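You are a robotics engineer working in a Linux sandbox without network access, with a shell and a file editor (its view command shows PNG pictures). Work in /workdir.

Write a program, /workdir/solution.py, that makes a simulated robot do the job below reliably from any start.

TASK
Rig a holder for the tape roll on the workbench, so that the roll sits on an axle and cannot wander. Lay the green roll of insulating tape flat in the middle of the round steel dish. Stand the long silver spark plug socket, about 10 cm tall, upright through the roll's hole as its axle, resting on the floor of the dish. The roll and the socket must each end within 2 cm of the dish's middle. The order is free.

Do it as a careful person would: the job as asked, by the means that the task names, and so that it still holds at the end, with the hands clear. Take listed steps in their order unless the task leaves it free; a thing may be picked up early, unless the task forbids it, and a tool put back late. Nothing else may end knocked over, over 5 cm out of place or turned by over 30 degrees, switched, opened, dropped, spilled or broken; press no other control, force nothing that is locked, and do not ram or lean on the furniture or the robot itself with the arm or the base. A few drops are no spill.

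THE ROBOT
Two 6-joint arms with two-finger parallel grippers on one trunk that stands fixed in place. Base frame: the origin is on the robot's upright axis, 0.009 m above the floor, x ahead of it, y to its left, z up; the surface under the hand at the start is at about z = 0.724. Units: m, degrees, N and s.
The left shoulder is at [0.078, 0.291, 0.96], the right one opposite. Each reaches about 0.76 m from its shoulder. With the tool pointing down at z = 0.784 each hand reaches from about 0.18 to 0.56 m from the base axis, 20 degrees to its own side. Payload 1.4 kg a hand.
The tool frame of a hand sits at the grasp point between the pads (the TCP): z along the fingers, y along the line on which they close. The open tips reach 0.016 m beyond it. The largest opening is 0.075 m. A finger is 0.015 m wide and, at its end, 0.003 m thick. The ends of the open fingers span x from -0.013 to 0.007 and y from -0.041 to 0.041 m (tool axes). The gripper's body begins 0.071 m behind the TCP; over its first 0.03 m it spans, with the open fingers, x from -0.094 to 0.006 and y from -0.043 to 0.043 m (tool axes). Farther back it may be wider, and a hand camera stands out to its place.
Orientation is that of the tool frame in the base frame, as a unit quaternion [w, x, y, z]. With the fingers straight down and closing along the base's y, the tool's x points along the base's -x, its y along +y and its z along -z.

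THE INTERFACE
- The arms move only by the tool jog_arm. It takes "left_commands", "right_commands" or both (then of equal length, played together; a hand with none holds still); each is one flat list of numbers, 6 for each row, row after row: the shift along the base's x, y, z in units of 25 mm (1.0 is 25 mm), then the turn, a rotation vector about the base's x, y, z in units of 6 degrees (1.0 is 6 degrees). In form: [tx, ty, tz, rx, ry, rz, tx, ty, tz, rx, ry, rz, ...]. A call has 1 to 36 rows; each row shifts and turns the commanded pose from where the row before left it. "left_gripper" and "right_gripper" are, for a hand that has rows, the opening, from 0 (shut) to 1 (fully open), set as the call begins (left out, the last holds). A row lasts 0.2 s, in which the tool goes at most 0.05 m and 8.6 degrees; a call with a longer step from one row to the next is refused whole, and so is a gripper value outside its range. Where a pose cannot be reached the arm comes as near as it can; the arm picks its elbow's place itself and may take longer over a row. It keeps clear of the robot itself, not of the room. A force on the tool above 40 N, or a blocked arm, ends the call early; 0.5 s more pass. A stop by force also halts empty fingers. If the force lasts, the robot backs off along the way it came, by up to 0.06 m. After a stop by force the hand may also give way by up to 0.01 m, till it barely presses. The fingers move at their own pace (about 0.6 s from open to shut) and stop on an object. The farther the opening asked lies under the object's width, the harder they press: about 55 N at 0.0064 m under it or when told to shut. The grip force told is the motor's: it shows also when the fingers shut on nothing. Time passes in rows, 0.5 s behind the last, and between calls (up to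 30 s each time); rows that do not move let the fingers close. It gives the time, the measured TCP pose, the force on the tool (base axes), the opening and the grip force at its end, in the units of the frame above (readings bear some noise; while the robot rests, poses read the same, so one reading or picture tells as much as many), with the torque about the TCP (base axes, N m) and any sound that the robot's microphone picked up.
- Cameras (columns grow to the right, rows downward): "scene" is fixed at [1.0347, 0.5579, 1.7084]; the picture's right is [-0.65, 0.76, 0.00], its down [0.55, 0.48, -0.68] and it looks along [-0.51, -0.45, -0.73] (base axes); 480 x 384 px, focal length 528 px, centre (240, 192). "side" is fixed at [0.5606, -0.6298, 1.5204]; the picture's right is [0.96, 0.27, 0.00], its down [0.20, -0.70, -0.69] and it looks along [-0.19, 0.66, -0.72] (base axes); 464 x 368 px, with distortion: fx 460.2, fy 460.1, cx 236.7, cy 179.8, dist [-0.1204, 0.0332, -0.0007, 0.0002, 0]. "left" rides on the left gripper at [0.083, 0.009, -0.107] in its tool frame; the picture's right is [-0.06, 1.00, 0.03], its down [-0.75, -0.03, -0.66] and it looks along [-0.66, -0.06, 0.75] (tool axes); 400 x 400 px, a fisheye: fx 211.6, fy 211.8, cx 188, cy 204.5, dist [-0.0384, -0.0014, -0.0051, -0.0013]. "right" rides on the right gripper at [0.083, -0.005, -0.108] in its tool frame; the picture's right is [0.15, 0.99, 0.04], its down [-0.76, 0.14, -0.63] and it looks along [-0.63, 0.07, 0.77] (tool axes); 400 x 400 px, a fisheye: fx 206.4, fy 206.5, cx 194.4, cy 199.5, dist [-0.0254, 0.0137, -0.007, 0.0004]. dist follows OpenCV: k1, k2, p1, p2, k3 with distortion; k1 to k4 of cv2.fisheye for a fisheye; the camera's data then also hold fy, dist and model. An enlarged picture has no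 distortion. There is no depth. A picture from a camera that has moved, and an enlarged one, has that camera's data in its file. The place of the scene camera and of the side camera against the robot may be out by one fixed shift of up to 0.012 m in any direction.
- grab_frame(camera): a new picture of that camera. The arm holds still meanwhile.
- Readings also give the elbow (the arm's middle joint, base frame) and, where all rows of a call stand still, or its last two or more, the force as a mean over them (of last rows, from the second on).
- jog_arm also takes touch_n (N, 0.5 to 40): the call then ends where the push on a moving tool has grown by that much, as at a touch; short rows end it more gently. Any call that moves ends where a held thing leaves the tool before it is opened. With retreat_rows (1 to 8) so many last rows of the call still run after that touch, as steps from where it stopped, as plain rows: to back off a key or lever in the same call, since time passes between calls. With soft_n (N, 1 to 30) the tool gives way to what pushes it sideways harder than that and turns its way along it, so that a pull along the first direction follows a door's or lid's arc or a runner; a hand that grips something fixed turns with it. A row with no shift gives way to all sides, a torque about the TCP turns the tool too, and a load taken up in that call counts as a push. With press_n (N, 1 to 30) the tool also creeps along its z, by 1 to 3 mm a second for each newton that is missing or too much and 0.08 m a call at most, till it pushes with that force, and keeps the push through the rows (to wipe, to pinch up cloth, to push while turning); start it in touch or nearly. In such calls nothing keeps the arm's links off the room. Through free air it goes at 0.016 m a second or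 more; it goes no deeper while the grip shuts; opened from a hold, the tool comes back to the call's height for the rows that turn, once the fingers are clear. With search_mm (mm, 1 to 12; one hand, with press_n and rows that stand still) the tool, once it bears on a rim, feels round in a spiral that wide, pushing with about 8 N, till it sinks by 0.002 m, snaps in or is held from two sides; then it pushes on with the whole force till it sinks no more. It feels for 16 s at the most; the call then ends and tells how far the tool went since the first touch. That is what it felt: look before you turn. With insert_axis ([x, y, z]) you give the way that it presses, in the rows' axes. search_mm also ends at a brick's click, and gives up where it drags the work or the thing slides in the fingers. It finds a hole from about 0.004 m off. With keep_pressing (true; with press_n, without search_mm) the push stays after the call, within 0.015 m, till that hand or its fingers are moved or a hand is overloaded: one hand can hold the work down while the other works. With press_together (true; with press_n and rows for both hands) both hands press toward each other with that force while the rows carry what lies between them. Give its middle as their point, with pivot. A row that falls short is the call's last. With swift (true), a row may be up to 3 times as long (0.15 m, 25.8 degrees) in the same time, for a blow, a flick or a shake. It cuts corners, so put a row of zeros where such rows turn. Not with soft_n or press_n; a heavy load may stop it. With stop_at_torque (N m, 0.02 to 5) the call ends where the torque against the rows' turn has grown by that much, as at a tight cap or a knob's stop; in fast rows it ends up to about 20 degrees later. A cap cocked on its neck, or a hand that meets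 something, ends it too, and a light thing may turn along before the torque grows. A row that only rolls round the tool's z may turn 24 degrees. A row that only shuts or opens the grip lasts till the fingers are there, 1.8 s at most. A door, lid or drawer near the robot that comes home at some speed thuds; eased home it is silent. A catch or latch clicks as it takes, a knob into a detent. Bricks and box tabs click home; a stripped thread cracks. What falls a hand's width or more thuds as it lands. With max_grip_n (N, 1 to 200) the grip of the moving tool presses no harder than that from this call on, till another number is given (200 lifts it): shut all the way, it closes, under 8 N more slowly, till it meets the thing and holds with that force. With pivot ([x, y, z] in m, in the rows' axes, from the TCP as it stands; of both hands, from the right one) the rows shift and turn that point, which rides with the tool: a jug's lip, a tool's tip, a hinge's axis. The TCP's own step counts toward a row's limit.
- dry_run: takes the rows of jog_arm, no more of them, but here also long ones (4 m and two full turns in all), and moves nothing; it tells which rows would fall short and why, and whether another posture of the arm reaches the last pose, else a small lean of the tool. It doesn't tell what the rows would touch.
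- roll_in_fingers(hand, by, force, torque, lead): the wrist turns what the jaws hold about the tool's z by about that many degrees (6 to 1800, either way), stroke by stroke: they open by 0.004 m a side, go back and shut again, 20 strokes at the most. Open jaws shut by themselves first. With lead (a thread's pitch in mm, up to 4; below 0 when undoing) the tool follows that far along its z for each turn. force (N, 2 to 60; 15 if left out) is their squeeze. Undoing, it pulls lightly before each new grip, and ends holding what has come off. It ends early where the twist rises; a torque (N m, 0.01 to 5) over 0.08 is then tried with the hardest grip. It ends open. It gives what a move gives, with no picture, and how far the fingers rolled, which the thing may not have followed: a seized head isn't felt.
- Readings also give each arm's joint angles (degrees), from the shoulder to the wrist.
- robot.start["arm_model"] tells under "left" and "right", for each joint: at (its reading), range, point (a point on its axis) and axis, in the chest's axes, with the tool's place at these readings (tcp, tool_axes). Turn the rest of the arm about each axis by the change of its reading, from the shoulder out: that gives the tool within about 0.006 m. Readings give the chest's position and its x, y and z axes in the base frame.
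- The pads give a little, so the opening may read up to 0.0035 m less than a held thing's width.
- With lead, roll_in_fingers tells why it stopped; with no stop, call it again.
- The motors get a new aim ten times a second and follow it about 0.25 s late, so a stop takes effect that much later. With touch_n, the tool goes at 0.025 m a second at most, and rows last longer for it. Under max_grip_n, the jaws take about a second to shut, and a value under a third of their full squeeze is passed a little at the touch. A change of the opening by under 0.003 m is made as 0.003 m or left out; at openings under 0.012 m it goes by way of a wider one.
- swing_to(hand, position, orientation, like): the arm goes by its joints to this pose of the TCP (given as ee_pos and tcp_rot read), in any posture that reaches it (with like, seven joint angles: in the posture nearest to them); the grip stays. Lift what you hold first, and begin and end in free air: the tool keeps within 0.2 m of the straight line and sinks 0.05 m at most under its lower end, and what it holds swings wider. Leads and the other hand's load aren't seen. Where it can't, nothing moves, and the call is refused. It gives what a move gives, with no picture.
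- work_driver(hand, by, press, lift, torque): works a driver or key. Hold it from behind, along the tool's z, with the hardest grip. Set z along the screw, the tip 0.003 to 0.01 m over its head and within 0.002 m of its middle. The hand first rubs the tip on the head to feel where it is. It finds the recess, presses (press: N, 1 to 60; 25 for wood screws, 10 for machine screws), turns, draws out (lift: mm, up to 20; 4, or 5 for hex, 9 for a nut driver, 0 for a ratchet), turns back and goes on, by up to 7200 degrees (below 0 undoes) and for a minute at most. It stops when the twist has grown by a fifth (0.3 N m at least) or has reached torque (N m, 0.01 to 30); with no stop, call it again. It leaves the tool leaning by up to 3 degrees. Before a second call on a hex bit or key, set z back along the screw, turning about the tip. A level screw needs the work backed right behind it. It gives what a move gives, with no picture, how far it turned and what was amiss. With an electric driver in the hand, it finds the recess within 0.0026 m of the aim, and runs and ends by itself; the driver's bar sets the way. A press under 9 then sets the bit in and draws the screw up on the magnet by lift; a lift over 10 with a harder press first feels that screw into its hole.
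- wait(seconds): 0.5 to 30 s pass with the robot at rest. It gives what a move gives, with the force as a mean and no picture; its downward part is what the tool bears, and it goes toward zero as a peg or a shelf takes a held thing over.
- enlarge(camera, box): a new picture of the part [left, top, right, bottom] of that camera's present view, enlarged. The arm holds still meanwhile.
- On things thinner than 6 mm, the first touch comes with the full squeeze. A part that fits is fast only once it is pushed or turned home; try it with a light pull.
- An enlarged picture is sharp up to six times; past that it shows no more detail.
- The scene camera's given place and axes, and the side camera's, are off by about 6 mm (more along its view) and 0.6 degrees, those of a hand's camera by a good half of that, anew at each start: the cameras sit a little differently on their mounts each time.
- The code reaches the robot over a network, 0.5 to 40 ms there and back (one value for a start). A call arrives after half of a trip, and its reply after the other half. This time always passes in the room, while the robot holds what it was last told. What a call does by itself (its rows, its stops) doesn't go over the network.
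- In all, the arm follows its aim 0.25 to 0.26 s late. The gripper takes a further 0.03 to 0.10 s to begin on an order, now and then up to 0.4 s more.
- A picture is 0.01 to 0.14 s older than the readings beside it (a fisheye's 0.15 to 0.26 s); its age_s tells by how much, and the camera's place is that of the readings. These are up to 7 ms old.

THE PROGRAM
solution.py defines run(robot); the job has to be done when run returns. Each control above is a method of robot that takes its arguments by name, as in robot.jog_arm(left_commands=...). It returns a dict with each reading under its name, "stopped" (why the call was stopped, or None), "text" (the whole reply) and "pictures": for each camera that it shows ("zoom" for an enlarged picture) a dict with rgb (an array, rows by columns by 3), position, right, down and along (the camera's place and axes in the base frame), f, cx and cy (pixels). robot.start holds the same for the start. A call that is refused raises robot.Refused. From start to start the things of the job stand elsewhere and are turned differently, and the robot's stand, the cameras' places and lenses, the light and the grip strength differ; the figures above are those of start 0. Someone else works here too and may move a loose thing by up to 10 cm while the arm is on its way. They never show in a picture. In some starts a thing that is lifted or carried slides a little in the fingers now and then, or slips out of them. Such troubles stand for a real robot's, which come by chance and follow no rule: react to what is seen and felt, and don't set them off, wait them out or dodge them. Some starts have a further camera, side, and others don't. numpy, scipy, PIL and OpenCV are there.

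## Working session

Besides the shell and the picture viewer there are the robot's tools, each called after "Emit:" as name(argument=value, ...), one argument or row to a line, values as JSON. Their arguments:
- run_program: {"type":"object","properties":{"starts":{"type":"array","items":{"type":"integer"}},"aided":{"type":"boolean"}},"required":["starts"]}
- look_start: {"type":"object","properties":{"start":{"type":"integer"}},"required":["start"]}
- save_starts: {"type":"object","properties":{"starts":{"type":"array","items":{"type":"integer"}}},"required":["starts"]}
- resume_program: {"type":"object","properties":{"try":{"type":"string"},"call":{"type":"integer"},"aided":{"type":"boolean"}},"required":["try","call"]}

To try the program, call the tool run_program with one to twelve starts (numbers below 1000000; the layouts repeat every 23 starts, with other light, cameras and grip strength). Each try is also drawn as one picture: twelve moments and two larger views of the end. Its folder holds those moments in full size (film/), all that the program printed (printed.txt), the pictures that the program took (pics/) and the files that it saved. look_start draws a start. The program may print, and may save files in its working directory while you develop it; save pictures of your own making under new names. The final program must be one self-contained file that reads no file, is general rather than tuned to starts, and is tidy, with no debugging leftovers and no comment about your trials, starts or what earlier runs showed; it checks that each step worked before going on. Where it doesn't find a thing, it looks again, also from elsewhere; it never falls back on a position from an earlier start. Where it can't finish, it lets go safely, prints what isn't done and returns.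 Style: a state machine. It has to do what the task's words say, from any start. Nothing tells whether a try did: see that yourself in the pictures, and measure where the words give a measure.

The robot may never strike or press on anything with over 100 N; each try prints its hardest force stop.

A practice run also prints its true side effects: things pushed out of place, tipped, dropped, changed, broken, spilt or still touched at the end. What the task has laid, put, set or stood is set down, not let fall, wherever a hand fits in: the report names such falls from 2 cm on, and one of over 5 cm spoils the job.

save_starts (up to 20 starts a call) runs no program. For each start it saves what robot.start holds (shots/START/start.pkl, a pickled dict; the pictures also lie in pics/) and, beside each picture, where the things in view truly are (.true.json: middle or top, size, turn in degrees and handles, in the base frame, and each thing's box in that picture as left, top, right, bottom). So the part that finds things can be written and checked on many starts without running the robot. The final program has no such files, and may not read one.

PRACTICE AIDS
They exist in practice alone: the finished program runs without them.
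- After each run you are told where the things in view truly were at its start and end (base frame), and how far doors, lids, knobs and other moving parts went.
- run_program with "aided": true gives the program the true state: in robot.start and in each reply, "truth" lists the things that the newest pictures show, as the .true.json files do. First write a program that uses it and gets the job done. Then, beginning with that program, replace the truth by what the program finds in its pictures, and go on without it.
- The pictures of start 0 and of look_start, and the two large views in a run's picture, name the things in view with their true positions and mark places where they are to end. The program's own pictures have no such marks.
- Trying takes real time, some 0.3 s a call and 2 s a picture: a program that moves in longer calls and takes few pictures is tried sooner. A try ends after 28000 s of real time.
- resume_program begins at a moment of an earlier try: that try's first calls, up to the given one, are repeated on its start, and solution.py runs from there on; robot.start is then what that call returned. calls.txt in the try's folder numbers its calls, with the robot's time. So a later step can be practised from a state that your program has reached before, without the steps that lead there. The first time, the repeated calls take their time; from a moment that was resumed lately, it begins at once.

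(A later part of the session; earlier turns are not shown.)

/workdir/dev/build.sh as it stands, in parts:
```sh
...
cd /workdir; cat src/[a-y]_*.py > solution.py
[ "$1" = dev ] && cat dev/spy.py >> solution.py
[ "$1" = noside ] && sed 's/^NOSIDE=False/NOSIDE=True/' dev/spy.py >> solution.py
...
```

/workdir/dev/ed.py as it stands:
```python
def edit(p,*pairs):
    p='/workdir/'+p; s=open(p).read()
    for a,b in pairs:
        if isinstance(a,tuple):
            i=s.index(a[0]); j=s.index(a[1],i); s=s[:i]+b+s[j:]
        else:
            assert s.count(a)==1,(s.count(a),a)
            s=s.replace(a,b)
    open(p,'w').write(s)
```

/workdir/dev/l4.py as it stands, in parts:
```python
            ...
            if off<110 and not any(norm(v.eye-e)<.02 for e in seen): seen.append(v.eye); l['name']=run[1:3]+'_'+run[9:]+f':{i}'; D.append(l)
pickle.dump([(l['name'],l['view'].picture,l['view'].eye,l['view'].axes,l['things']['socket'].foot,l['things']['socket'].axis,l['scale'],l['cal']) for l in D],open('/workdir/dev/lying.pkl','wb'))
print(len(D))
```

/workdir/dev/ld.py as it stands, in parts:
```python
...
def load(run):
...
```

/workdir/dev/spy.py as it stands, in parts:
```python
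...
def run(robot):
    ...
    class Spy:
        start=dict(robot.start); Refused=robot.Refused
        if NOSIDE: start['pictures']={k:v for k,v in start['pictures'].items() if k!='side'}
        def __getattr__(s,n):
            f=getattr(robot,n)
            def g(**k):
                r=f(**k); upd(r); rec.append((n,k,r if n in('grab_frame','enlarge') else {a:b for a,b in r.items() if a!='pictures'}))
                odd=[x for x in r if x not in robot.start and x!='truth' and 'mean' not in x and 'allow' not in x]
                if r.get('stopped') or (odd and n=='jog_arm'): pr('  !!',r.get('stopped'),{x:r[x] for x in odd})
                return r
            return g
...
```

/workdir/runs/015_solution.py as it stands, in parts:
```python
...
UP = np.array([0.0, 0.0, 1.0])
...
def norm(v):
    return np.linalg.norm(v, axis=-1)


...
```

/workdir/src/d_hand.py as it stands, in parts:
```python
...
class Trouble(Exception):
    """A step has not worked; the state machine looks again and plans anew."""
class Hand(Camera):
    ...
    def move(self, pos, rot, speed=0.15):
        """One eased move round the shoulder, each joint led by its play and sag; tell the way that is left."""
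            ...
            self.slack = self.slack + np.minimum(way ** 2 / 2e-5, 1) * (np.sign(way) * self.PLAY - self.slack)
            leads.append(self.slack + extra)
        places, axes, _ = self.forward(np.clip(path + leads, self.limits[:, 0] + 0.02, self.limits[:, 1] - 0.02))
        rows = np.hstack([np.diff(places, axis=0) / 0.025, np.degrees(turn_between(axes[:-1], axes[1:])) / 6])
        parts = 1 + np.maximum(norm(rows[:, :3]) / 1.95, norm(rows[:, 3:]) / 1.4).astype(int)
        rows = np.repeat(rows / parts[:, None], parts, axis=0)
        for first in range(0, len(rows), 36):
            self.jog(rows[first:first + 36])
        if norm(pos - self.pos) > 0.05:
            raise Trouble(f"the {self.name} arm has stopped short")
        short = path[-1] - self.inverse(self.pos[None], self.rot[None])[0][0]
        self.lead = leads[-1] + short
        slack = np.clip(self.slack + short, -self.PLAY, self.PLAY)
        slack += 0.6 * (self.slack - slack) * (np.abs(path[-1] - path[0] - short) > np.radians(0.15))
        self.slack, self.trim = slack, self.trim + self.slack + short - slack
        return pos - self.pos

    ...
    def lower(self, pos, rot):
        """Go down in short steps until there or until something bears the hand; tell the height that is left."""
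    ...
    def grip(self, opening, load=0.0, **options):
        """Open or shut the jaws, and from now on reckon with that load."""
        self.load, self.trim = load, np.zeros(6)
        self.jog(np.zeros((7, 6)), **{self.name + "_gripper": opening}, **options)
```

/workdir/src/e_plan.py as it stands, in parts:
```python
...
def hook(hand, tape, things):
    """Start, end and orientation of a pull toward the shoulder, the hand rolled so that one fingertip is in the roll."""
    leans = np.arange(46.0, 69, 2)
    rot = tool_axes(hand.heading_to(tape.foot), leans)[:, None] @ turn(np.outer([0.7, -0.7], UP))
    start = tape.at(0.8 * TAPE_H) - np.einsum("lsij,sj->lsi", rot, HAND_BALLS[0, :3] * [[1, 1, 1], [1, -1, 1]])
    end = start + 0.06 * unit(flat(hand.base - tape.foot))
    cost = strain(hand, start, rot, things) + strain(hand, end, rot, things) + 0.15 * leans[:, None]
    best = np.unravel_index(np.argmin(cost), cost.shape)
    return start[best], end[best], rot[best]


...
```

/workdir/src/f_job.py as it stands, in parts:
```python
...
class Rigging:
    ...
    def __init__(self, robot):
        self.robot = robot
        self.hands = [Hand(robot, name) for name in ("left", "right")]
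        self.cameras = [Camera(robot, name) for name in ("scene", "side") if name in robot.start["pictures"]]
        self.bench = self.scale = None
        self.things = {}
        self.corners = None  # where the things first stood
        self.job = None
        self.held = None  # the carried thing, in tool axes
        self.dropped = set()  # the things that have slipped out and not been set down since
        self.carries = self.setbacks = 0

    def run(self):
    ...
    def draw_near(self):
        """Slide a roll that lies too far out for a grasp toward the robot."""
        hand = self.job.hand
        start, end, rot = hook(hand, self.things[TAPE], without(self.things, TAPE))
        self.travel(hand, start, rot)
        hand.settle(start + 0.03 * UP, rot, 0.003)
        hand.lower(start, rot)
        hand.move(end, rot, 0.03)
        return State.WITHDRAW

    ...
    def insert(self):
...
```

```bash
cd /workdir && grep -v " fit " runs/019_start18/log.txt | grep "job\| mv \|correct\|PRINT\|== DRAW\|lower" | head -n 34 | cut -c1-140; python - <<'E'
import pickle,numpy as np
np.set_printoptions(precision=2,suppress=True,linewidth=200)
st,rec=pickle.load(open('/workdir/runs/019_start18/rec.pkl','rb'))
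print(st['arm_model']['right']['at'])
for i,(n,k,r) in enumerate(rec[:48],1):
    if n=='jog_arm' and i>20: print(i,len(k.get('right_commands',[]))//6,r['right_ee_pos'],r['right_joint angles'],[x for x in r['text'].split('\n') if x.split(':')[0] not in st and 'allow' not in x])
E
```

```text
 10  job 11.67 tape roll right (array([0.62 , 0.045, 0.731]), array([0., 0., 1.]))
 11       mv r [ 0.701 -0.017  0.884] lean 35 [-85.7 -38.2   0.3] [ 0.1 -0.1 -0.2] [7.4, 2.5, 1.7] 0.075
 14   correct tape roll offset [ 1.5 11.6 14.1] skew [-1.   5.5  0.7]
 15       mv r [ 0.613 -0.067  0.885] lean 30 [-2.6 -1.4 -6.9] [-0.4  0.6  0. ] [-2.9, -1.8, -1.2] 0.075
 16       mv r [ 0.713 -0.011  0.888] lean 52 [-20.5  -7.7   7.2] [ 0.4 -0.9  0. ] [-13.7, -6.5, -0.6] 0.075
 20       mv r [ 0.713 -0.011  0.812] lean 52 [-11.6  -3.5   3.5] [ 0.1 -0.1  0. ] [-12.0, -5.4, 0.8] 0.075
 22   correct tape roll offset [ 4.5  5.2 24.3] skew [-1.9  5.8  2. ]
 22 == DRAW_NEAR i[0.715, -0.018, 0.74]t0 s[0.695, 0.172, 0.752]t0 s[0.467, 0.03, 0.777]t0
 23       mv r [ 0.698 -0.008  0.888] lean 52 [-13.3  -7.6  -5.6] [-0.3  0.6 -0.1] [-9.3, -4.5, -2.8] 0.075
 24       mv r [0.686 0.01  0.902] lean 52 [-5.3 -2.6  2.5] [ 0.4 -0.3 -0.1] [7.3, 3.9, 0.3] 0.075
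 25       mv r [0.686 0.01  0.761] lean 52 [2.7 2.9 5. ] [ 0.5 -0.7 -0.1] [-13.8, -8.2, 3.3] 0.075
 26       mv r [0.686 0.01  0.761] lean 52 [2.3 1.6 4.6] [ 0.4 -0.8 -0.1] [7.9, 5.0, -1.7] 0.075
 27       mv r [0.686 0.01  0.758] lean 52 [ 3.2 -0.4  5.1] [ 0.3 -0.8 -0.2] [-5.6, -2.4, 4.9] 0.0748
 28       mv r [0.686 0.01  0.756] lean 52 [1.8 1.4 6.6] [ 0.3 -0.6  0.1] [-10.2, -6.0, 4.0] 0.075
 29       mv r [0.686 0.01  0.756] lean 52 [1.7 1.7 6.9] [ 0.3 -0.8  0.2] [1.6, 2.3, 4.3] 0.0748
 29   lower gap 32.2 i[0.715, -0.018, 0.74]t0 s[0.695, 0.172, 0.752]t0 s[0.467, 0.03, 0.777]t0
 30       mv r [ 0.631 -0.014  0.731] lean 52 [20.9 12.2 30.4] [ 3.7 -6.2  0.1] [6.0, 3.0, 0.9] 0.0748
 31 PRINT WITHDRAW: the right arm has stopped short
 32       mv r [ 0.627 -0.014  0.902] lean 48 [6.1 3.4 6.5] [ 0.2 -0.5  0. ] [2.0, 0.5, -1.4] 0.075
 33 PRINT WITHDRAW: the right arm has stopped short
 34       mv r [ 0.298 -0.448  0.975] lean 20 [-1.4  8.3 -6.8] [ 2.7 -0.1 -1.4] [0.7, 0.7, 2.8] 0.075
 38  job 8.04 tape roll right (array([0.623, 0.021, 0.731]), array([0., 0., 1.]))
 39       mv r [ 0.702 -0.019  0.884] lean 35 [-67.6 -63.2 -17.5] [1.7 1.5 0.2] [-9.5, -4.1, -1.4] 0.075
 42   correct tape roll offset [-0.   6.7 14.8] skew [-1.8  5.5  2. ]
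 43       mv r [ 0.713 -0.012  0.888] lean 52 [-19.5  -3.5  -9.4] [ 0.5 -0.1  0.5] [-14.3, -7.0, -0.4] 0.075
 48       mv r [ 0.713 -0.012  0.812] lean 52 [-9.3 -1.7 -4.9] [-0.1  0.1  0.1] [-11.2, -3.9, 1.6] 0.075
 50   correct tape roll offset [ 5.4  4.  24.1] skew [-2.3  5.7  2.7]
 50 == DRAW_NEAR i[0.715, -0.018, 0.74]t0 s[0.695, 0.172, 0.752]t0 s[0.467, 0.03, 0.777]t0
 51       mv r [ 0.699 -0.011  0.888] lean 52 [-11.4  -7.5  -6.1] [ 0.   0.2 -0.1] [4.9, 2.9, -0.6] 0.075
 52       mv r [0.686 0.01  0.902] lean 52 [-7.  -3.6 20.8] [1.1 2.2 4.6] [-3.2, -1.4, 1.5] 0.075
 53       mv r [0.686 0.01  0.761] lean 52 [-10.4  -5.1   1.9] [-0.3 -0.7  0.7] [-9.6, -5.8, 4.6] 0.075
 54       mv r [0.686 0.01  0.761] lean 52 [-0.2  0.7  2.9] [-0.1 -0.3  0.1] [-10.4, -6.7, 5.7] 0.075
 55       mv r [0.686 0.01  0.756] lean 52 [0.8 1.3 6.6] [ 0.2 -0.5 -0. ] [-15.5, -8.3, 7.3] 0.075
 56       mv r [0.686 0.01  0.756] lean 52 [1.9 0.9 7.3] [ 0.2 -0.7 -0.1] [0.2, -0.6, 6.5] 0.075
[-29.85, 24.94, 0.0, 80.22, 73.85, 90.74, -29.83]
23 5 [0.6896, -0.0107, 0.9071] [25.2, 67.4, 0.0, 33.3, 22.3, 92.1, 0.0] []
24 9 [0.6853, 0.013, 0.9291] [29.4, 66.4, 0.0, 33.0, 22.4, 92.4, -38.9] []
25 6 [0.6933, 0.0185, 0.7898] [29.5, 79.0, 0.0, 40.0, 2.6, 92.6, -38.9] []
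26 1 [0.6929, 0.0172, 0.7894] [29.5, 78.6, 0.0, 40.9, 1.9, 92.5, -39.0] []
27 1 [0.6938, 0.0152, 0.7875] [29.2, 78.6, 0.0, 41.4, 1.5, 92.4, -39.3] []
28 1 [0.6924, 0.017, 0.7871] [29.4, 78.6, 0.0, 41.5, 1.5, 92.3, -39.2] []
29 1 [0.6923, 0.0173, 0.787] [29.4, 78.6, 0.0, 41.5, 1.4, 92.3, -39.2] []
30 12 [0.6566, 0.0035, 0.7852] [30.0, 66.5, 0.0, 73.0, -24.5, 92.7, -38.8] []
31 8 [0.6316, -0.0088, 0.8682] [30.2, 52.6, 0.0, 70.7, 2.7, 92.7, -38.7] []
32 3 [0.6377, -0.0054, 0.9325] [30.1, 50.1, 0.0, 60.5, 14.9, 92.6, -38.7] []
33 22 [0.2958, -0.4038, 1.0314] [-16.2, -12.1, 0.0, 104.4, 67.0, 104.9, 11.7] []
34 4 [0.3009, -0.4343, 0.9921] [-28.7, -12.2, 0.0, 113.5, 54.3, 91.5, 3.0] []
39 18 [0.6385, -0.0769, 0.8904] [20.0, 59.4, 0.0, 42.5, 38.2, 83.7, -8.5] []
43 5 [0.6937, -0.0085, 0.8936] [24.1, 68.4, 0.0, 35.0, 18.8, 86.3, -5.1] []
48 3 [0.7039, -0.0067, 0.8219] [24.0, 77.8, 0.0, 32.2, 12.6, 86.8, -5.2] []
```

```bash
cd /workdir && python - <<'E'
import sys; sys.path.insert(0,'/workdir/dev')
from ed import edit
edit('src/e_plan.py',("np.outer([0.7, -0.7], UP)","np.outer([-0.7, 0.7], UP)"))
edit('src/f_job.py',('''        hand.lower(start, rot)
        hand.move(end, rot, 0.03)
''','''        gap = hand.lower(start, rot)
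        if gap > 0.02:
            raise Trouble("the finger did not get down to the roll")
        hand.move(end + gap * UP, rot, 0.03)
'''))
edit('src/d_hand.py',('''        if norm(pos - self.pos) > 0.05:
            raise Trouble(f"the {self.name} arm has stopped short")
''',''),('''        self.lead = leads[-1] + short
''','''        self.lead = leads[-1] + short
        if norm(pos - self.pos) > 0.05:
            self.trim = np.zeros(6)
            raise Trouble(f"the {self.name} arm has stopped short")
'''))
edit('dev/spy.py',("start=dict(robot.start); Refused","start=dict(robot.start,**({} if robot.start['clock']<1 else dict(pictures={c:robot.grab_frame(camera=c)['pictures'][c] for c in('scene','side','left','right')}))); Refused"))
E
sh dev/build.sh dev
```

```text
1412 solution.py
```

Emit:
resume_program(
  try="018_start18",
  call=27,
  aided=true,
)

```text
start 18: the program ran to its end; ended at 1085 s after 1046 calls; force stops 0; side effects: socket tipped; spark plug socket was let fall 3 cm into its place; picture: runs/020_start18/film.png
truly, at the start (base frame, m): insulating tape middle [0.656, -0.102, 0.74], turned -167.0 degrees; steel parts dish middle [0.695, 0.172, 0.752], turned 93.0 degrees; spark plug socket middle [0.467, 0.03, 0.777], turned 85.0 degrees; extension bar middle [0.346, -0.448, 0.741], turned -127.0 degrees; funnel middle [0.318, -0.631, 0.793], turned -152.0 degrees; ratchet middle [0.308, -0.355, 0.746], turned -130.0 degrees; socket middle [0.43, -0.362, 0.745], turned -111.0 degrees; lid middle [0.492, -0.72, 0.938], turned -88.0 degrees; new spark plug middle [0.192, -0.582, 0.743], turned -69.0 degrees; spark plug carton middle [0.2, -0.579, 0.739], turned -159.0 degrees; spare jack stand release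 lever middle [0.248, -0.746, 0.899], turned to -0.0 degrees (shut 0.0, open 48.0); motor oil bottle middle [0.492, -0.72, 0.838], turned -88.0 degrees; spare jack stand post middle [0.261, -0.783, 0.925], slid to -0.0 (shut 0.0, open 0.127); spare jack stand middle [0.262, -0.784, 0.849], turned -127.0 degrees; new air filter middle [0.165, -0.673, 0.741], turned -150.0 degrees; wire brush middle [0.107, -0.56, 0.752], turned -152.0 degrees
truly, at the end (base frame, m): insulating tape middle [0.665, 0.179, 0.754], turned 179.0 degrees; steel parts dish middle [0.692, 0.173, 0.752], turned 93.0 degrees; spark plug socket middle [0.657, 0.152, 0.779], turned 161.0 degrees; extension bar middle [0.346, -0.448, 0.741], turned -127.0 degrees; ratchet middle [0.308, -0.355, 0.746], turned -130.0 degrees; funnel middle [0.318, -0.631, 0.793], turned -152.0 degrees; socket middle [0.43, -0.362, 0.745], turned -111.0 degrees; new spark plug middle [0.192, -0.582, 0.743], turned -69.0 degrees; spark plug carton middle [0.2, -0.579, 0.739], turned -159.0 degrees; spare jack stand release lever middle [0.248, -0.746, 0.899], turned to -0.0 degrees (shut 0.0, open 48.0); lid middle [0.492, -0.72, 0.938], turned -88.0 degrees; spare jack stand post middle [0.261, -0.783, 0.925], slid to -0.0 (shut 0.0, open 0.127); wire brush middle [0.107, -0.56, 0.752], turned -152.0 degrees; new air filter middle [0.165, -0.673, 0.741], turned -150.0 degrees; spare jack stand middle [0.262, -0.784, 0.849], turned -127.0 degrees; motor oil bottle middle [0.492, -0.72, 0.838], turned -88.0 degrees
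truly, parts that move: spare jack stand release lever turns from 0 (shut) to 48 (open) degrees: -0 at the start, -0 to -0 on the way, -0 at the end; spare jack stand post slides from 0 (shut) to 127 (open) mm: -0 at the start, -0 to -0 on the way, -0 at the end; jack stand release lever turns from 0 (shut) to 48 (open) degrees: -0 at the start, -0 to -0 on the way, -0 at the end; jack stand post slides from 0 (shut) to 127 (open) mm: 25 at the start, 25 to 25 on the way, 25 at the end
PICK: stopped in row 4 (left hand): the held thing left the tool; the commanded pose is now the measured one
PICK: stopped in row 4 (left hand): the held thing left the tool; the commanded pose is now the measured one
PICK: the socket is not where it was
PICK: the hand's camera does not find the socket
PICK: stopped in row 5 (left hand): the held thing left the tool; the commanded pose is now the measured one
PICK: stopped in row 4 (left hand): the held thing left the tool; the commanded pose is now the measured one
PICK: the socket is not where it was
PICK: stopped in row 4 (left hand): the held thing left the tool; the commanded pose is now the measured one
PICK: stopped in row 6 (left hand): the held thing left the tool; the commanded pose is now the measured one
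PICK: the socket is not where it was
PICK: the hand's camera does not find the socket
PICK: stopped in row 4 (left hand): the held thing left the tool; the commanded pose is now the measured one
PICK: stopped in row 5 (left hand): the held thing left the tool; the commanded pose is now the measured one
PICK: the socket is out of this grasp's reach
PICK: the socket is out of this grasp's reach
PICK: the socket is out of this grasp's reach
PICK: the socket is out of this grasp's reach
PICK: the socket is out of this grasp's reach
Not done: the roll is not laid in the middle of the dish; the socket is not stood through it there
```

```bash
cd /workdir && cp solution.py runs/020_solution.py; grep -v " fit \| mv \|!!" runs/020_start18/log.txt | grep "job\|PRINT\|== DRAW\|== WITHD\|== SET\|== LAY\|== INS\|grip 0.0[0-6]" | sed 's/s\[0.69[0-9], 0.17[0-9], 0.752\]t0//; s/the commanded pose.*//; s/array//g' | cut -c1-120 | head -n 100
```

```text
 10  job 11.67 tape roll right (([0.62 , 0.045, 0.731]), ([0., 0., 1.]))
 22 == DRAW_NEAR i[0.715, -0.018, 0.74]t0  s[0.467, 0.03, 0.777]t0
 31 == WITHDRAW i[0.672, -0.034, 0.74]t0  s[0.467, 0.03, 0.777]t0
 41  job 1.6 tape roll right (([0.62 , 0.057, 0.731]), ([0., 0., 1.]))
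 62   grip 0.0585
 63 == SET_ASIDE i[0.664, -0.034, 0.861]t1  s[0.467, 0.03, 0.777]t0
 77 == WITHDRAW i[0.619, 0.049, 0.74]t0  s[0.467, 0.03, 0.777]t0
 83  job 0.21 tape roll left None
102   grip 0.0578
103 == LAY i[0.617, 0.05, 0.87]t0  s[0.467, 0.03, 0.777]t0
122 == WITHDRAW i[0.697, 0.175, 0.754]t0  s[0.467, 0.03, 0.777]t0
128  job 0.16 socket left None
146   grip 0.0236
147 PRINT PICK: stopped in row 4 (left hand): the held thing left the tool; 
147 == WITHDRAW i[0.697, 0.175, 0.754]t0  s[0.454, 0.036, 0.777]t0
153  job 0.23 socket left None
171   grip 0.027
172 == INSERT i[0.697, 0.175, 0.754]t0  s[0.451, 0.039, 0.852]t2
202 == WITHDRAW i[0.697, 0.175, 0.754]t0  s[0.699, 0.172, 0.791]t0
208  job 0.21 socket left None
228   grip 0.0269
229 PRINT PICK: stopped in row 4 (left hand): the held thing left the tool; 
229 == WITHDRAW i[0.69, 0.176, 0.754]t0  s[0.686, 0.176, 0.791]t0
235  job 0.43 socket left None
245 PRINT PICK: the socket is not where it was
245 == WITHDRAW i[0.69, 0.176, 0.754]t0  s[0.686, 0.176, 0.791]t0
250  job 0.77 socket left None
262 PRINT PICK: the hand's camera does not find the socket
262 == WITHDRAW i[0.69, 0.176, 0.754]t0  s[0.686, 0.176, 0.791]t0
267  job 0.77 socket left None
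286   grip 0.0236
287 == INSERT i[0.677, 0.181, 0.754]t0  s[0.684, 0.176, 0.867]t2
327 == WITHDRAW i[0.677, 0.182, 0.754]t0  s[0.679, 0.18, 0.791]t0
336  job 0.56 socket left None
354   grip 0.0236
355 PRINT PICK: stopped in row 5 (left hand): the held thing left the tool; 
355 == WITHDRAW i[0.668, 0.184, 0.754]t0  s[0.669, 0.18, 0.791]t0
361  job 0.7 socket left None
382   grip 0.0236
383 == INSERT i[0.665, 0.18, 0.754]t0  s[0.668, 0.184, 0.851]t1
414 == WITHDRAW i[0.692, 0.171, 0.754]t0  s[0.695, 0.168, 0.791]t0
423  job 0.7 socket left None
441   grip 0.0235
442 == INSERT i[0.682, 0.172, 0.754]t0  s[0.692, 0.168, 0.853]t0
467 == WITHDRAW i[0.682, 0.172, 0.754]t0  s[0.685, 0.172, 0.791]t0
473  job 0.65 socket left None
492   grip 0.0235
493 PRINT PICK: stopped in row 4 (left hand): the held thing left the tool; 
493 == WITHDRAW i[0.674, 0.174, 0.754]t0  s[0.673, 0.175, 0.791]t0
499  job 0.9 socket left None
519   grip 0.0264
520 == INSERT i[0.664, 0.178, 0.754]t0  s[0.67, 0.179, 0.877]t2
556 == WITHDRAW i[0.682, 0.181, 0.754]t0  s[0.685, 0.179, 0.791]t0
562  job 0.78 socket left None
581   grip 0.0236
582 == INSERT i[0.675, 0.182, 0.754]t0  s[0.679, 0.183, 0.873]t2
612 == WITHDRAW i[0.684, 0.177, 0.754]t0  s[0.687, 0.175, 0.791]t0
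618  job 0.8 socket left None
638   grip 0.0236
639 == INSERT i[0.675, 0.176, 0.754]t0  s[0.681, 0.178, 0.873]t2
670 == WITHDRAW i[0.685, 0.172, 0.754]t0  s[0.688, 0.17, 0.791]t0
676  job 0.78 socket left None
686 PRINT PICK: the socket is not where it was
686 == WITHDRAW i[0.685, 0.172, 0.754]t0  s[0.688, 0.17, 0.791]t0
691  job 1.13 socket left None
711   grip 0.0236
712 PRINT PICK: stopped in row 4 (left hand): the held thing left the tool; 
712 == WITHDRAW i[0.676, 0.174, 0.754]t0  s[0.672, 0.177, 0.791]t0
719  job 1.03 socket left None
737   grip 0.027
738 == INSERT i[0.663, 0.177, 0.754]t0  s[0.67, 0.176, 0.882]t3
781 == WITHDRAW i[0.679, 0.174, 0.754]t0  s[0.683, 0.172, 0.791]t0
787  job 0.96 socket left None
807   grip 0.0269
808 PRINT PICK: stopped in row 6 (left hand): the held thing left the tool; 
808 == WITHDRAW i[0.673, 0.175, 0.754]t0  s[0.67, 0.177, 0.791]t0
814  job 1.31 socket left None
832   grip 0.0236
833 == INSERT i[0.663, 0.179, 0.754]t0  s[0.668, 0.18, 0.848]t2
863 == WITHDRAW i[0.683, 0.175, 0.754]t0  s[0.687, 0.176, 0.791]t0
869  job 1.15 socket left None
879 PRINT PICK: the socket is not where it was
879 == WITHDRAW i[0.683, 0.175, 0.754]t0  s[0.687, 0.176, 0.791]t0
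884  job 1.59 socket left None
897 PRINT PICK: the hand's camera does not find the socket
897 == WITHDRAW i[0.683, 0.175, 0.754]t0  s[0.687, 0.176, 0.791]t0
902  job 1.57 socket left None
922   grip 0.0269
923 PRINT PICK: stopped in row 4 (left hand): the held thing left the tool; 
923 == WITHDRAW i[0.674, 0.178, 0.754]t0  s[0.671, 0.18, 0.791]t0
930  job 1.54 socket left None
948   grip 0.0236
949 PRINT PICK: stopped in row 5 (left hand): the held thing left the tool; 
949 == WITHDRAW i[0.665, 0.179, 0.754]t0  s[0.657, 0.152, 0.779]t79
966  job 42.04 socket left (([0.502, 0.071, 0.745]), ([-0.71, -0.71,  0.  ]))
976 PRINT PICK: the socket is out of this grasp's reach
976 == WITHDRAW i[0.665, 0.179, 0.754]t0  s[0.657, 0.152, 0.779]t79
981  job 48.01 socket right (([0.531, 0.073, 0.745]), ([-0., -1.,  0.]))
992 PRINT PICK: the socket is out of this grasp's reach
992 == WITHDRAW i[0.665, 0.179, 0.754]t0  s[0.657, 0.152, 0.779]t79
```

```bash
cd /workdir && python - <<'E'
import sys; sys.path.insert(0,'/workdir/dev')
from ed import edit
edit('src/f_job.py',('''        self.held = None
        hand.grip(1.0)

''','''        self.held, hand.unlucky = None, []
        self.dropped.discard(self.job.kind)
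        hand.grip(1.0)

'''))
E
awk '$1>=236 && $1<=262' runs/020_start18/log.txt | grep "fit socket\|correct\| mv " | awk '/fit/{k=$1; if(k==p) next; p=k} {print}' | cut -c1-175; grep "held" runs/020_start18/log.txt | grep -v "PRINT\|!!" | awk '{print $1}' | awk 'NR==1||$1-p>25{if(n)printf "%d ",n; n=0}{n++;p=$1}END{print n}'
```

```text
236       mv l [0.689 0.187 0.884] lean 35 [-39.9   4.9  -1.1] [0.1 0.1 0.2] [-11.3, 4.3, -2.1] 0.0748
239     fit socket 0.38 [0.05 0.4  0.67 0.47 0.32 0.12 0.3  0.64 0.51 0.76 0.69] at [0.653 0.182 0.759] moved [12.  5. -9.] [7.4 1.4]
239   correct socket offset [30.9 -7.3 -1.6] skew [-2.1  2.6  2.1]
240       mv l [0.686 0.186 0.905] lean 58 [-1.3 -1.9 -7.6] [ 0.1  0.7 -0.2] [3.6, -1.5, 0.6] 0.0748
243       mv l [0.686 0.186 0.916] lean 58 [-1.6  0.2 -5.4] [0.2 0.9 0. ] [-1.5, 0.6, -2.8] 0.0748
245     fit socket 0.57 [0.49 0.61 0.24 0.48 0.45 0.89 0.81 0.77 0.88 0.82 0.72] at [0.655 0.18  0.759] moved [-34.  -7.  15.] [0.5 0.5]
246       mv l [0.274 0.48  0.975] lean 20 [-0.3  0.4  3.2] [ 1.  -0.8 -0.5] [3.1, 1.2, 0.8] 0.0748
249     fit socket 0.68 [0.63 0.64 0.38 0.5  0.72 0.97 0.95 0.92 0.85 0.95 0.94] at [0.689 0.187 0.743] moved [ 0. -0. -1.] [-0.1  0.5]
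251       mv l [0.689 0.187 0.884] lean 35 [-54.7  11.3   2.5] [ 0.  -0.2  0.4] [3.3, -0.5, 1.1] 0.0748
254     fit socket 0.45 [0.55 0.07 0.42 0.62 0.6  0.81 0.56 0.87 0.01 0.38 0.84] at [0.688 0.177 0.749] moved [-28.  18.  17.] [-4.8 -1.2]
254   correct socket offset [ 20.6 -19.6   1.6] skew [-1.   4.6  1.2]
255       mv l [0.686 0.189 0.905] lean 58 [ 0.3 -1.7 -2. ] [-0.   0.2  0.1] [-10.3, 0.1, 0.4] 0.0748
258       mv l [0.686 0.189 0.916] lean 58 [-0.4  0.7 -3.9] [ 0.1  0.5 -0.2] [11.7, -0.5, -0.8] 0.0748
260     fit socket 0.42 [0.39 0.49 0.34 0.46 0.28 0.14 0.41 0.54 0.19 0.65 0.78] at [0.671 0.192 0.755] moved [-18.   4.  11.] [-4.2  3.7]
262     fit socket 0.24 [0.11 0.13 0.32 0.35 0.63 0.13 0.26 0.01 0.33 0.25 0.27] at [0.538 0.047 0.765] moved [-14. -10. -16.] [2.  8.8]
3 4 2 2 3 3 3 3 2
```

```bash
cd /workdir && ls && ls src dev && cat dev/build.sh && wc -l src/* && cat src/a_geom.py src/b_view.py
```

```text
dev
pics
runs
shots
solution.py
src
start0
dev:
aided1.py
aided2.py
bl.py
build.sh
c1.py
c2.py
cam.py
common.py
ed.py
exp5.py
explib.py
fits.py
fr.py
k1.py
k2.py
kin.py
l0.py
l1.py
l2.py
l3.py
l4.py
l5.py
ld.py
lg.sh
lib.py
lying.pkl
m0.png
m1.png
m2.png
m3.png
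m4.png
m5.png
mont.py
o1.py
o2.py
p1.py
pic.py
reach.py
replay.py
sh.py
spy.py
t.png
t1.py
t2.py
t3.py
t4.py
t5.py
t6.py
t7.py
tile.py
v1.py
v2.py
w1.py

src:
a_geom.py
b_view.py
c_find.py
d_hand.py
e_plan.py
f_job.py
#!/bin/sh
cd /workdir; cat src/[a-y]_*.py > solution.py
[ "$1" = dev ] && cat dev/spy.py >> solution.py
[ "$1" = noside ] && sed 's/^NOSIDE=False/NOSIDE=True/' dev/spy.py >> solution.py
[ "$1" = topple ] && sed 's/^TOPPLE=False/TOPPLE=True/' dev/spy.py >> solution.py
python -c "import ast;ast.parse(open('/workdir/solution.py').read())"; wc -l solution.py
   75 src/a_geom.py
  264 src/b_view.py
  248 src/c_find.py
  193 src/d_hand.py
  151 src/e_plan.py
  416 src/f_job.py
 1347 total
"""Lay the tape roll in the middle of the steel dish and stand the socket through it."""
from collections import namedtuple
from enum import Enum, auto

import cv2
import numpy as np
from scipy import ndimage
from scipy.spatial.transform import Rotation

UP = np.array([0.0, 0.0, 1.0])


# ---------------------------------------------------------------- geometry

def norm(v):
    return np.linalg.norm(v, axis=-1)


def unit(v):
    return v / (norm(v)[..., None] + 1e-12)


def turn(rotvec):
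    return Rotation.from_rotvec(rotvec).as_matrix()


def turn_between(before, after):
    """Rotation vector, in base axes, that takes one orientation to the other."""
    return Rotation.from_matrix(after @ np.swapaxes(before, -1, -2)).as_rotvec()


def angle_about(axis, a, b):
    """The turn about the axis that takes direction a to direction b."""
    a, b = np.cross(axis, a), np.cross(axis, b)
    return np.arctan2(np.sum(np.cross(a, b) * axis, axis=-1), np.sum(a * b, axis=-1))


def turned(axis, angles, vectors):
    return Rotation.from_rotvec(axis * angles[:, None]).apply(vectors)


def flat(v):
    return v * np.array([1.0, 1.0, 0.0])


def apart(a, b):
    """Distance as seen from above."""
    return norm(flat(a - b))


def at_height(eye, point, z):
    """Where the line of sight to the point crosses that height."""
    return eye + (point - eye) * (z - eye[2]) / (point[2] - eye[2])


def heading_of(v):
    return np.degrees(np.arctan2(v[..., 1], v[..., 0]))


def compass(count):
    """Level directions, evenly spread."""
    return turned(UP, np.arange(count) * 2 * np.pi / count, [1.0, 0.0, 0.0])


def lean_against(axis):
    """The fingers' lean (degrees) against an axis that is given in tool axes."""
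    return np.degrees(np.arctan2(-axis[0], -axis[2]))


def tool_axes(heading, lean):
    """Jaws level, fingers leaning from straight down toward the heading (degrees)."""
    angles = np.stack(np.broadcast_arrays(heading, 180.0 - lean), axis=-1)
    return Rotation.from_euler("ZY", angles.reshape(-1, 2), degrees=True).as_matrix().reshape(*angles.shape[:-1], 3, 3)


# ---------------------------------------------------------------- pictures

class View:
    """One picture with its camera."""

    def __init__(self, picture):
        self.picture, self.rgb = picture, picture["rgb"].astype(np.float32)
        self.eye = np.array(picture["position"], float)
        self.axes = np.array([picture["right"], picture["down"], picture["along"]], float)
        self.f = np.array([picture["f"], picture.get("fy", picture["f"])])
        self.centre = np.array([picture["cx"], picture["cy"]]) - 0.5
        self.fisheye = picture.get("model") == "fisheye"
        self.dist = picture.get("dist")
        self.size = np.array(self.rgb.shape[1::-1])

    def distort(self, xy):
        k, r2 = self.dist, np.sum(xy * xy, axis=-1, keepdims=True)
        if k is None:
            return xy
        if self.fisheye:
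            r2 = np.minimum(r2, 1.8)
            return xy * (1 + r2 * (k[0] + r2 * (k[1] + r2 * (k[2] + r2 * k[3]))))
        r2, skew = np.minimum(r2, 1.5), np.array([k[3], k[2]])
        return xy * (1 + r2 * (k[0] + r2 * (k[1] + r2 * k[4])) + 2 * (xy @ skew)[..., None]) + r2 * skew

    def project(self, points):
        v = (points - self.eye) @ self.axes.T
        if self.fisheye:
            xy = unit(v[..., :2]) * np.arctan2(norm(v[..., :2]), v[..., 2])[..., None]
        else:
            xy = v[..., :2] / np.maximum(v[..., 2:], 1e-3)
        return self.distort(xy) * self.f + self.centre

    def ray(self, pixels):
        seen = xy = (np.asarray(pixels, float) - self.centre) / self.f
        for _ in range(8):
            xy = xy + seen - self.distort(xy)
        r = norm(xy)[..., None]
        v = (unit(xy) * np.sin(r), np.cos(r)) if self.fisheye else (xy, np.ones_like(r))
        return unit(np.concatenate(v, axis=-1)) @ self.axes

    def covers(self, pixels, border=0):
        inside = np.all((pixels >= border) & (pixels <= self.size - 1 - border), axis=-1)
        return inside & (norm((pixels - self.centre) / self.f) < 1.0) if self.fisheye else inside

    def box_round(self, point, radius):
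        """The box of pixels that holds a ball; not so small that enlarging it shows nothing more."""
        half = np.clip(radius / self.metres_per_pixel(point), self.size.min() / 12, self.size.min() / 3)
        middle = np.clip(self.project(point), half, self.size - half)
        return [int(v) for v in np.r_[middle - half, middle + half]]

    def metres_per_pixel(self, point):
        across = unit(np.cross(point - self.eye, self.axes[1])) * 1e-3
        return 1e-3 / norm(self.project(point + across) - self.project(point))


def sample(image, pixels):
    return cv2.remap(image, np.clip(pixels, -9, 9999).astype(np.float32), None, cv2.INTER_LINEAR,
                     borderMode=cv2.BORDER_REPLICATE)


# ---------------------------------------------------------------- shapes

# Proportions of the things, for a socket 0.1 m long; their common scale is measured.
TAPE_R, TAPE_H, CORE_R, HOLE_R = 0.0322, 0.0198, 0.02123, 0.01793
DISH_R, DISH_H, FLOOR_R, FLOOR_H, SEAT_H = 0.0778, 0.0435, 0.0664, 0.012, 0.014
SOCKET_R, SOCKET_H, END_R, BORE_R, DRIVE_R = 0.0144, 0.1, 0.0138, 0.01085, 0.005
BENCH_H = 0.787

ANY, GREEN, DARK, HIDDEN = range(4)  # kinds of edge, by what is seen on their inner side


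class Body:
    """A round thing: the middle of its foot, its axis, its scale and a spoke that turns with it."""

    def __init__(self, foot, axis=UP, scale=1.0, spoke=(1.0, 0.3, 0.2)):
        self.foot, self.axis, self.scale = np.array(foot, float), unit(np.array(axis, float)), scale
        self.spoke = unit(spoke - self.axis * (self.axis @ spoke))
        self.upright = self.axis[2] > 0.7

    def at(self, height):
        return self.foot + self.axis * height * self.scale

    def moved(self, change):
        rot = turn(change[3:])
        return Body(self.foot + change[:3], rot @ self.axis, self.scale, rot @ self.spoke)

    def carried(self, pos, rot):
        """From the axes of a tool at that pose to the base's."""
        return Body(pos + rot @ self.foot, rot @ self.axis, self.scale)

    def gripped(self, pos, rot):
        """From the base's axes to those of a tool at that pose."""
        return self.carried(-pos @ rot, rot.T)

    def facing(self, eye, radius):
        """Directions toward the eye and across, and the angle at which the wall turns away."""
        toward = eye - self.foot
        toward = toward - self.axis * (toward @ self.axis)
        limb = np.arccos(min(0.99, radius * self.scale / norm(toward)))
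        return unit(toward), np.cross(self.axis, unit(toward)), limb

    def arc(self, eye, radius, height, start, end, count, kind):
        toward, across, _ = self.facing(eye, radius)
        angles = np.linspace(start, end, count)[:, None]
        outward = np.cos(angles) * toward + np.sin(angles) * across
        return self.at(height) + outward * radius * self.scale, outward, kind

    def flanks(self, eye, radius, low, high, count, kind):
        toward, across, limb = self.facing(eye, radius)
        spine = self.at(np.linspace(low, high, count)[:, None])
        outwards = [np.cos(limb) * toward + side * np.sin(limb) * across for side in (-1, 1)]
        return [(spine + out * radius * self.scale, np.tile(out, (count, 1)), kind) for out in outwards]

    def hole(self, eye, radius, height, sides):
        steps = np.linspace(-0.83, 0.83, 60 // sides)[:, None] * np.tan(np.pi / sides)
        kind = DARK if unit(eye - self.at(height)) @ self.axis * (1 if height else -1) > 0.12 else HIDDEN
        return [(self.at(height) + (out + steps * np.cross(self.axis, out)) * radius * self.scale, out, kind)
                for out in turned(self.axis, np.arange(sides) * 2 * np.pi / sides, self.spoke)]


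def lying_socket(place, axis, scale):
    """The socket on its side, with its middle over that place on the bench."""
    return Body(place + scale * (SOCKET_R * UP - SOCKET_H / 2 * axis), axis, scale)


def end_for_end(socket):
    return Body(socket.at(SOCKET_H), -socket.axis, socket.scale)


def tape_outline(body, eye):
    limb = body.facing(eye, TAPE_R)[2]
    return [body.arc(eye, CORE_R, TAPE_H, -3.1, 3.1, 70, -GREEN),
            body.arc(eye, HOLE_R, TAPE_H, -3.1, 3.1, 40, DARK),
            body.arc(eye, TAPE_R, TAPE_H, limb, 2 * np.pi - limb, 50, GREEN),
            body.arc(eye, TAPE_R, TAPE_H, -limb, limb, 30, ANY),
            body.arc(eye, TAPE_R, 0, -limb, limb, 20, GREEN),
            *body.flanks(eye, TAPE_R, 0.002, TAPE_H - 0.002, 8, GREEN)]


def dish_outline(body, eye):
    return [body.arc(eye, DISH_R, DISH_H, -3.1, 3.1, 120, ANY),
            body.arc(eye, FLOOR_R, FLOOR_H, 1.5, 2 * np.pi - 1.5, 60, ANY)]


def shaft_outline(body, eye):
    """The socket as seen from the side."""
    limb = 0.85 * body.facing(eye, SOCKET_R)[2]
    return [*body.flanks(eye, SOCKET_R, 0.003, SOCKET_H - 0.003, 50, ANY),
            body.arc(eye, END_R, 0, -limb, limb, 24, ANY), body.arc(eye, END_R, SOCKET_H, -limb, limb, 24, ANY)]


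def socket_outline(body, eye):
    """The standing socket with its six-sided bore."""
    return [*shaft_outline(body, eye), body.arc(eye, END_R, SOCKET_H, 1.4, 2 * np.pi - 1.4, 26, ANY),
            *body.hole(eye, BORE_R, SOCKET_H, 6)]


def fallen_outline(body, eye):
    """The lying socket, which shows its bore, its square drive or neither."""
    return [*shaft_outline(body, eye), *body.hole(eye, BORE_R, SOCKET_H, 6), *body.hole(eye, DRIVE_R, 0, 4)]


def finger_outline(rot, opening):
    """The outline of both fingertips for a body whose foot is the TCP."""
    edges = [((6.6, 2.6, 12.4), (6.6, 7.0, -11.6), 12), ((6.6, -1.2, 10.4), (6.6, 1.3, -26.6), 12),
             ((4.6, 0.0, 14.4), (-3.4, 0.0, 14.4), 5), ((-8.2, 0.0, 11.4), (-26.7, 0.0, -13.6), 14),
             ((5.9, 0.5, 14.4), (5.9, 2.0, 14.4), 3)]  # mm, tool axes, y from the pad
    lines = [(np.linspace(a, b, count) / 1000 + [0, opening / 2, 0]) * [1, side, 1] @ rot.T
             for side in (-1, 1) for a, b, count in edges]
    return lambda body, eye: [(body.foot + line, rot @ [0.3, 1, 0], ANY) for line in lines]


# ---------------------------------------------------------------- fitting outlines to edges

class Edges:
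    """The edges of a picture that run beside an outline, and how the outline moves with its body."""

    def __init__(self, view, outline, body, reach):
        curves = {i: curve for i, curve in enumerate(outline(body, view.eye)) if curve[2] != HIDDEN}
        offsets = np.arange(-reach - 2, reach + 3)
        pixels, normals, contrast = [], [], []
        for points, outward, kind in curves.values():
            px = view.project(points)
            along = np.gradient(px, axis=0)
            normal = unit(along[:, ::-1] * [1, -1])
            normal *= np.sign(np.sum(normal * (view.project(points + 1e-3 * outward) - px)))
            strip = px[:, None] + offsets[:, None] * normal[:, None]
            colour = sum(sample(view.rgb, strip + t * along[:, None]) for t in (-0.4, -0.2, 0, 0.2, 0.4)) / 5
            fall = -ndimage.gaussian_filter(colour, (0.7, 1, 0), order=(0, 1, 0), mode="nearest")
            if kind == ANY:
                signal = np.sqrt(fall.mean(axis=2) ** 2 + 6 * fall.var(axis=2))
            else:
                signal = np.sign(kind) * (fall[..., 1] - fall[..., 0] if abs(kind) == GREEN else -fall.mean(axis=2))
            contrast.append(signal * view.covers(strip, 2))
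            pixels.append(px)
            normals.append(normal)
        self.curve = np.concatenate([np.full(len(px), i) for i, px in enumerate(pixels)])
        self.pixels, self.normals, c = np.vstack(pixels), np.vstack(normals), np.vstack(contrast)
        left, mid, right = c[:, 1:-3], c[:, 2:-2], c[:, 3:-1]
        usual = np.median(np.abs(c), axis=1, keepdims=True)
        floor = 0.5 + 1.2 * np.minimum(usual, np.median(usual))
        self.strength = ((mid > left) & (mid >= right) & (mid > 0)) * mid ** 2 / (mid ** 2 + 4 * floor ** 2)
        self.place = offsets[2:-2] + (right - left) / (2 * np.maximum(2 * mid - left - right, 1e-6))
        self.reach = reach
        moved = [outline(body.moved(step), view.eye) for step in 1e-4 * np.eye(6)]
        moved = np.array([np.vstack([shape[i][0] for i in curves]) for shape in moved])
        self.slope = np.sum((view.project(moved) - self.pixels) * self.normals, axis=2).T / 1e-4

    def search(self, start, cover, mean, stiffness, rng):
        """The change of pose that lays most of the outline on edges (cross-entropy search)."""
        rows, best = np.arange(len(self.slope)), start
        least = 0.001 * cover
        for width in np.geomspace(max(1.5, self.reach / 8), 1.2, 5):
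            taps = np.arange(-int(2 * width) - 1, int(2 * width) + 2)
            near = np.exp(ndimage.grey_dilation(np.log(self.strength + 1e-6), mode="constant", cval=-14,
                                                structure=-(taps[None] / width) ** 2 / 2))
            near = np.pad(near, ((0, 0), (1, 1)))
            tries = best + rng.standard_normal((3000, 6)) @ np.linalg.cholesky(cover).T
            tries[0] = best
            column = np.clip(tries @ self.slope.T + self.reach + 1.5, 0, near.shape[1] - 1).astype(int)
            score = near[rows, column].mean(axis=1) - 0.003 * np.sum((tries - mean) @ stiffness * (tries - mean), axis=1)
            elite = tries[np.argsort(-score)[:40]]
            best, cover = elite[0], np.cov(elite.T) + least
        return best

    def refine(self, change, mean, stiffness):
        """Least squares on the nearest edges: the change and each point's support."""
        rows = np.arange(len(self.slope))
        for width in (2.0, 1.5, 1.2, 1.0, 1.0):
            weights = self.strength * np.exp(-(self.place - (self.slope @ change)[:, None]) ** 2 / (2 * width ** 2))
            pick = weights.argmax(axis=1)
            support = weights[rows, pick]
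            weighted = self.slope.T * support
            pull = weighted @ np.where(support > 0, self.place[rows, pick], 0) + stiffness @ mean
            change = np.linalg.solve(weighted @ self.slope + stiffness, pull)
        return change, support


def fit(view, outline, guess, shift, tilt, depth=None, starts=3):
    """Fit a body to a picture. The guess may be off by shift (m), by depth along the view and by tilt (degrees)."""
    sight = unit(guess.foot - view.eye)
    prior = np.diag(np.repeat([shift, np.radians(tilt)], 3) ** 2)
    prior[:3, :3] += ((depth or shift) ** 2 - shift ** 2) * np.outer(sight, sight)
    prior[3:, 3:] += 0.04 * np.outer(guess.axis, guess.axis)
    stiffness = np.linalg.inv(prior)
    swing = shift + 0.001 * tilt + 0.04 * (depth or 0) / norm(guess.foot - view.eye)
    reach = int(np.clip(2.5 * swing / view.metres_per_pixel(guess.foot), 8, 70))
    rng, bodies = np.random.default_rng(0), []
    for _ in range(starts):
        guess, total = guess.moved(np.r_[0, 0, 0, guess.axis * np.pi / 3 / starts]), np.zeros(6)
        for span in (reach, max(6, reach // 3)):
            edges = Edges(view, outline, guess.moved(total), span)
            change = edges.search(np.zeros(6), prior * (span / reach) ** 2, -total, stiffness, rng)
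            total += edges.refine(change, -total, stiffness)[0]
        edges = Edges(view, outline, guess.moved(total), 8)
        change, support = edges.refine(np.zeros(6), -total, stiffness)
        body = guess.moved(total + change)
        body.view, body.match = view, support.mean()
        body.matches = np.bincount(edges.curve, support) / np.bincount(edges.curve)
        bodies.append(body)
    return max(bodies, key=lambda body: body.match)
```

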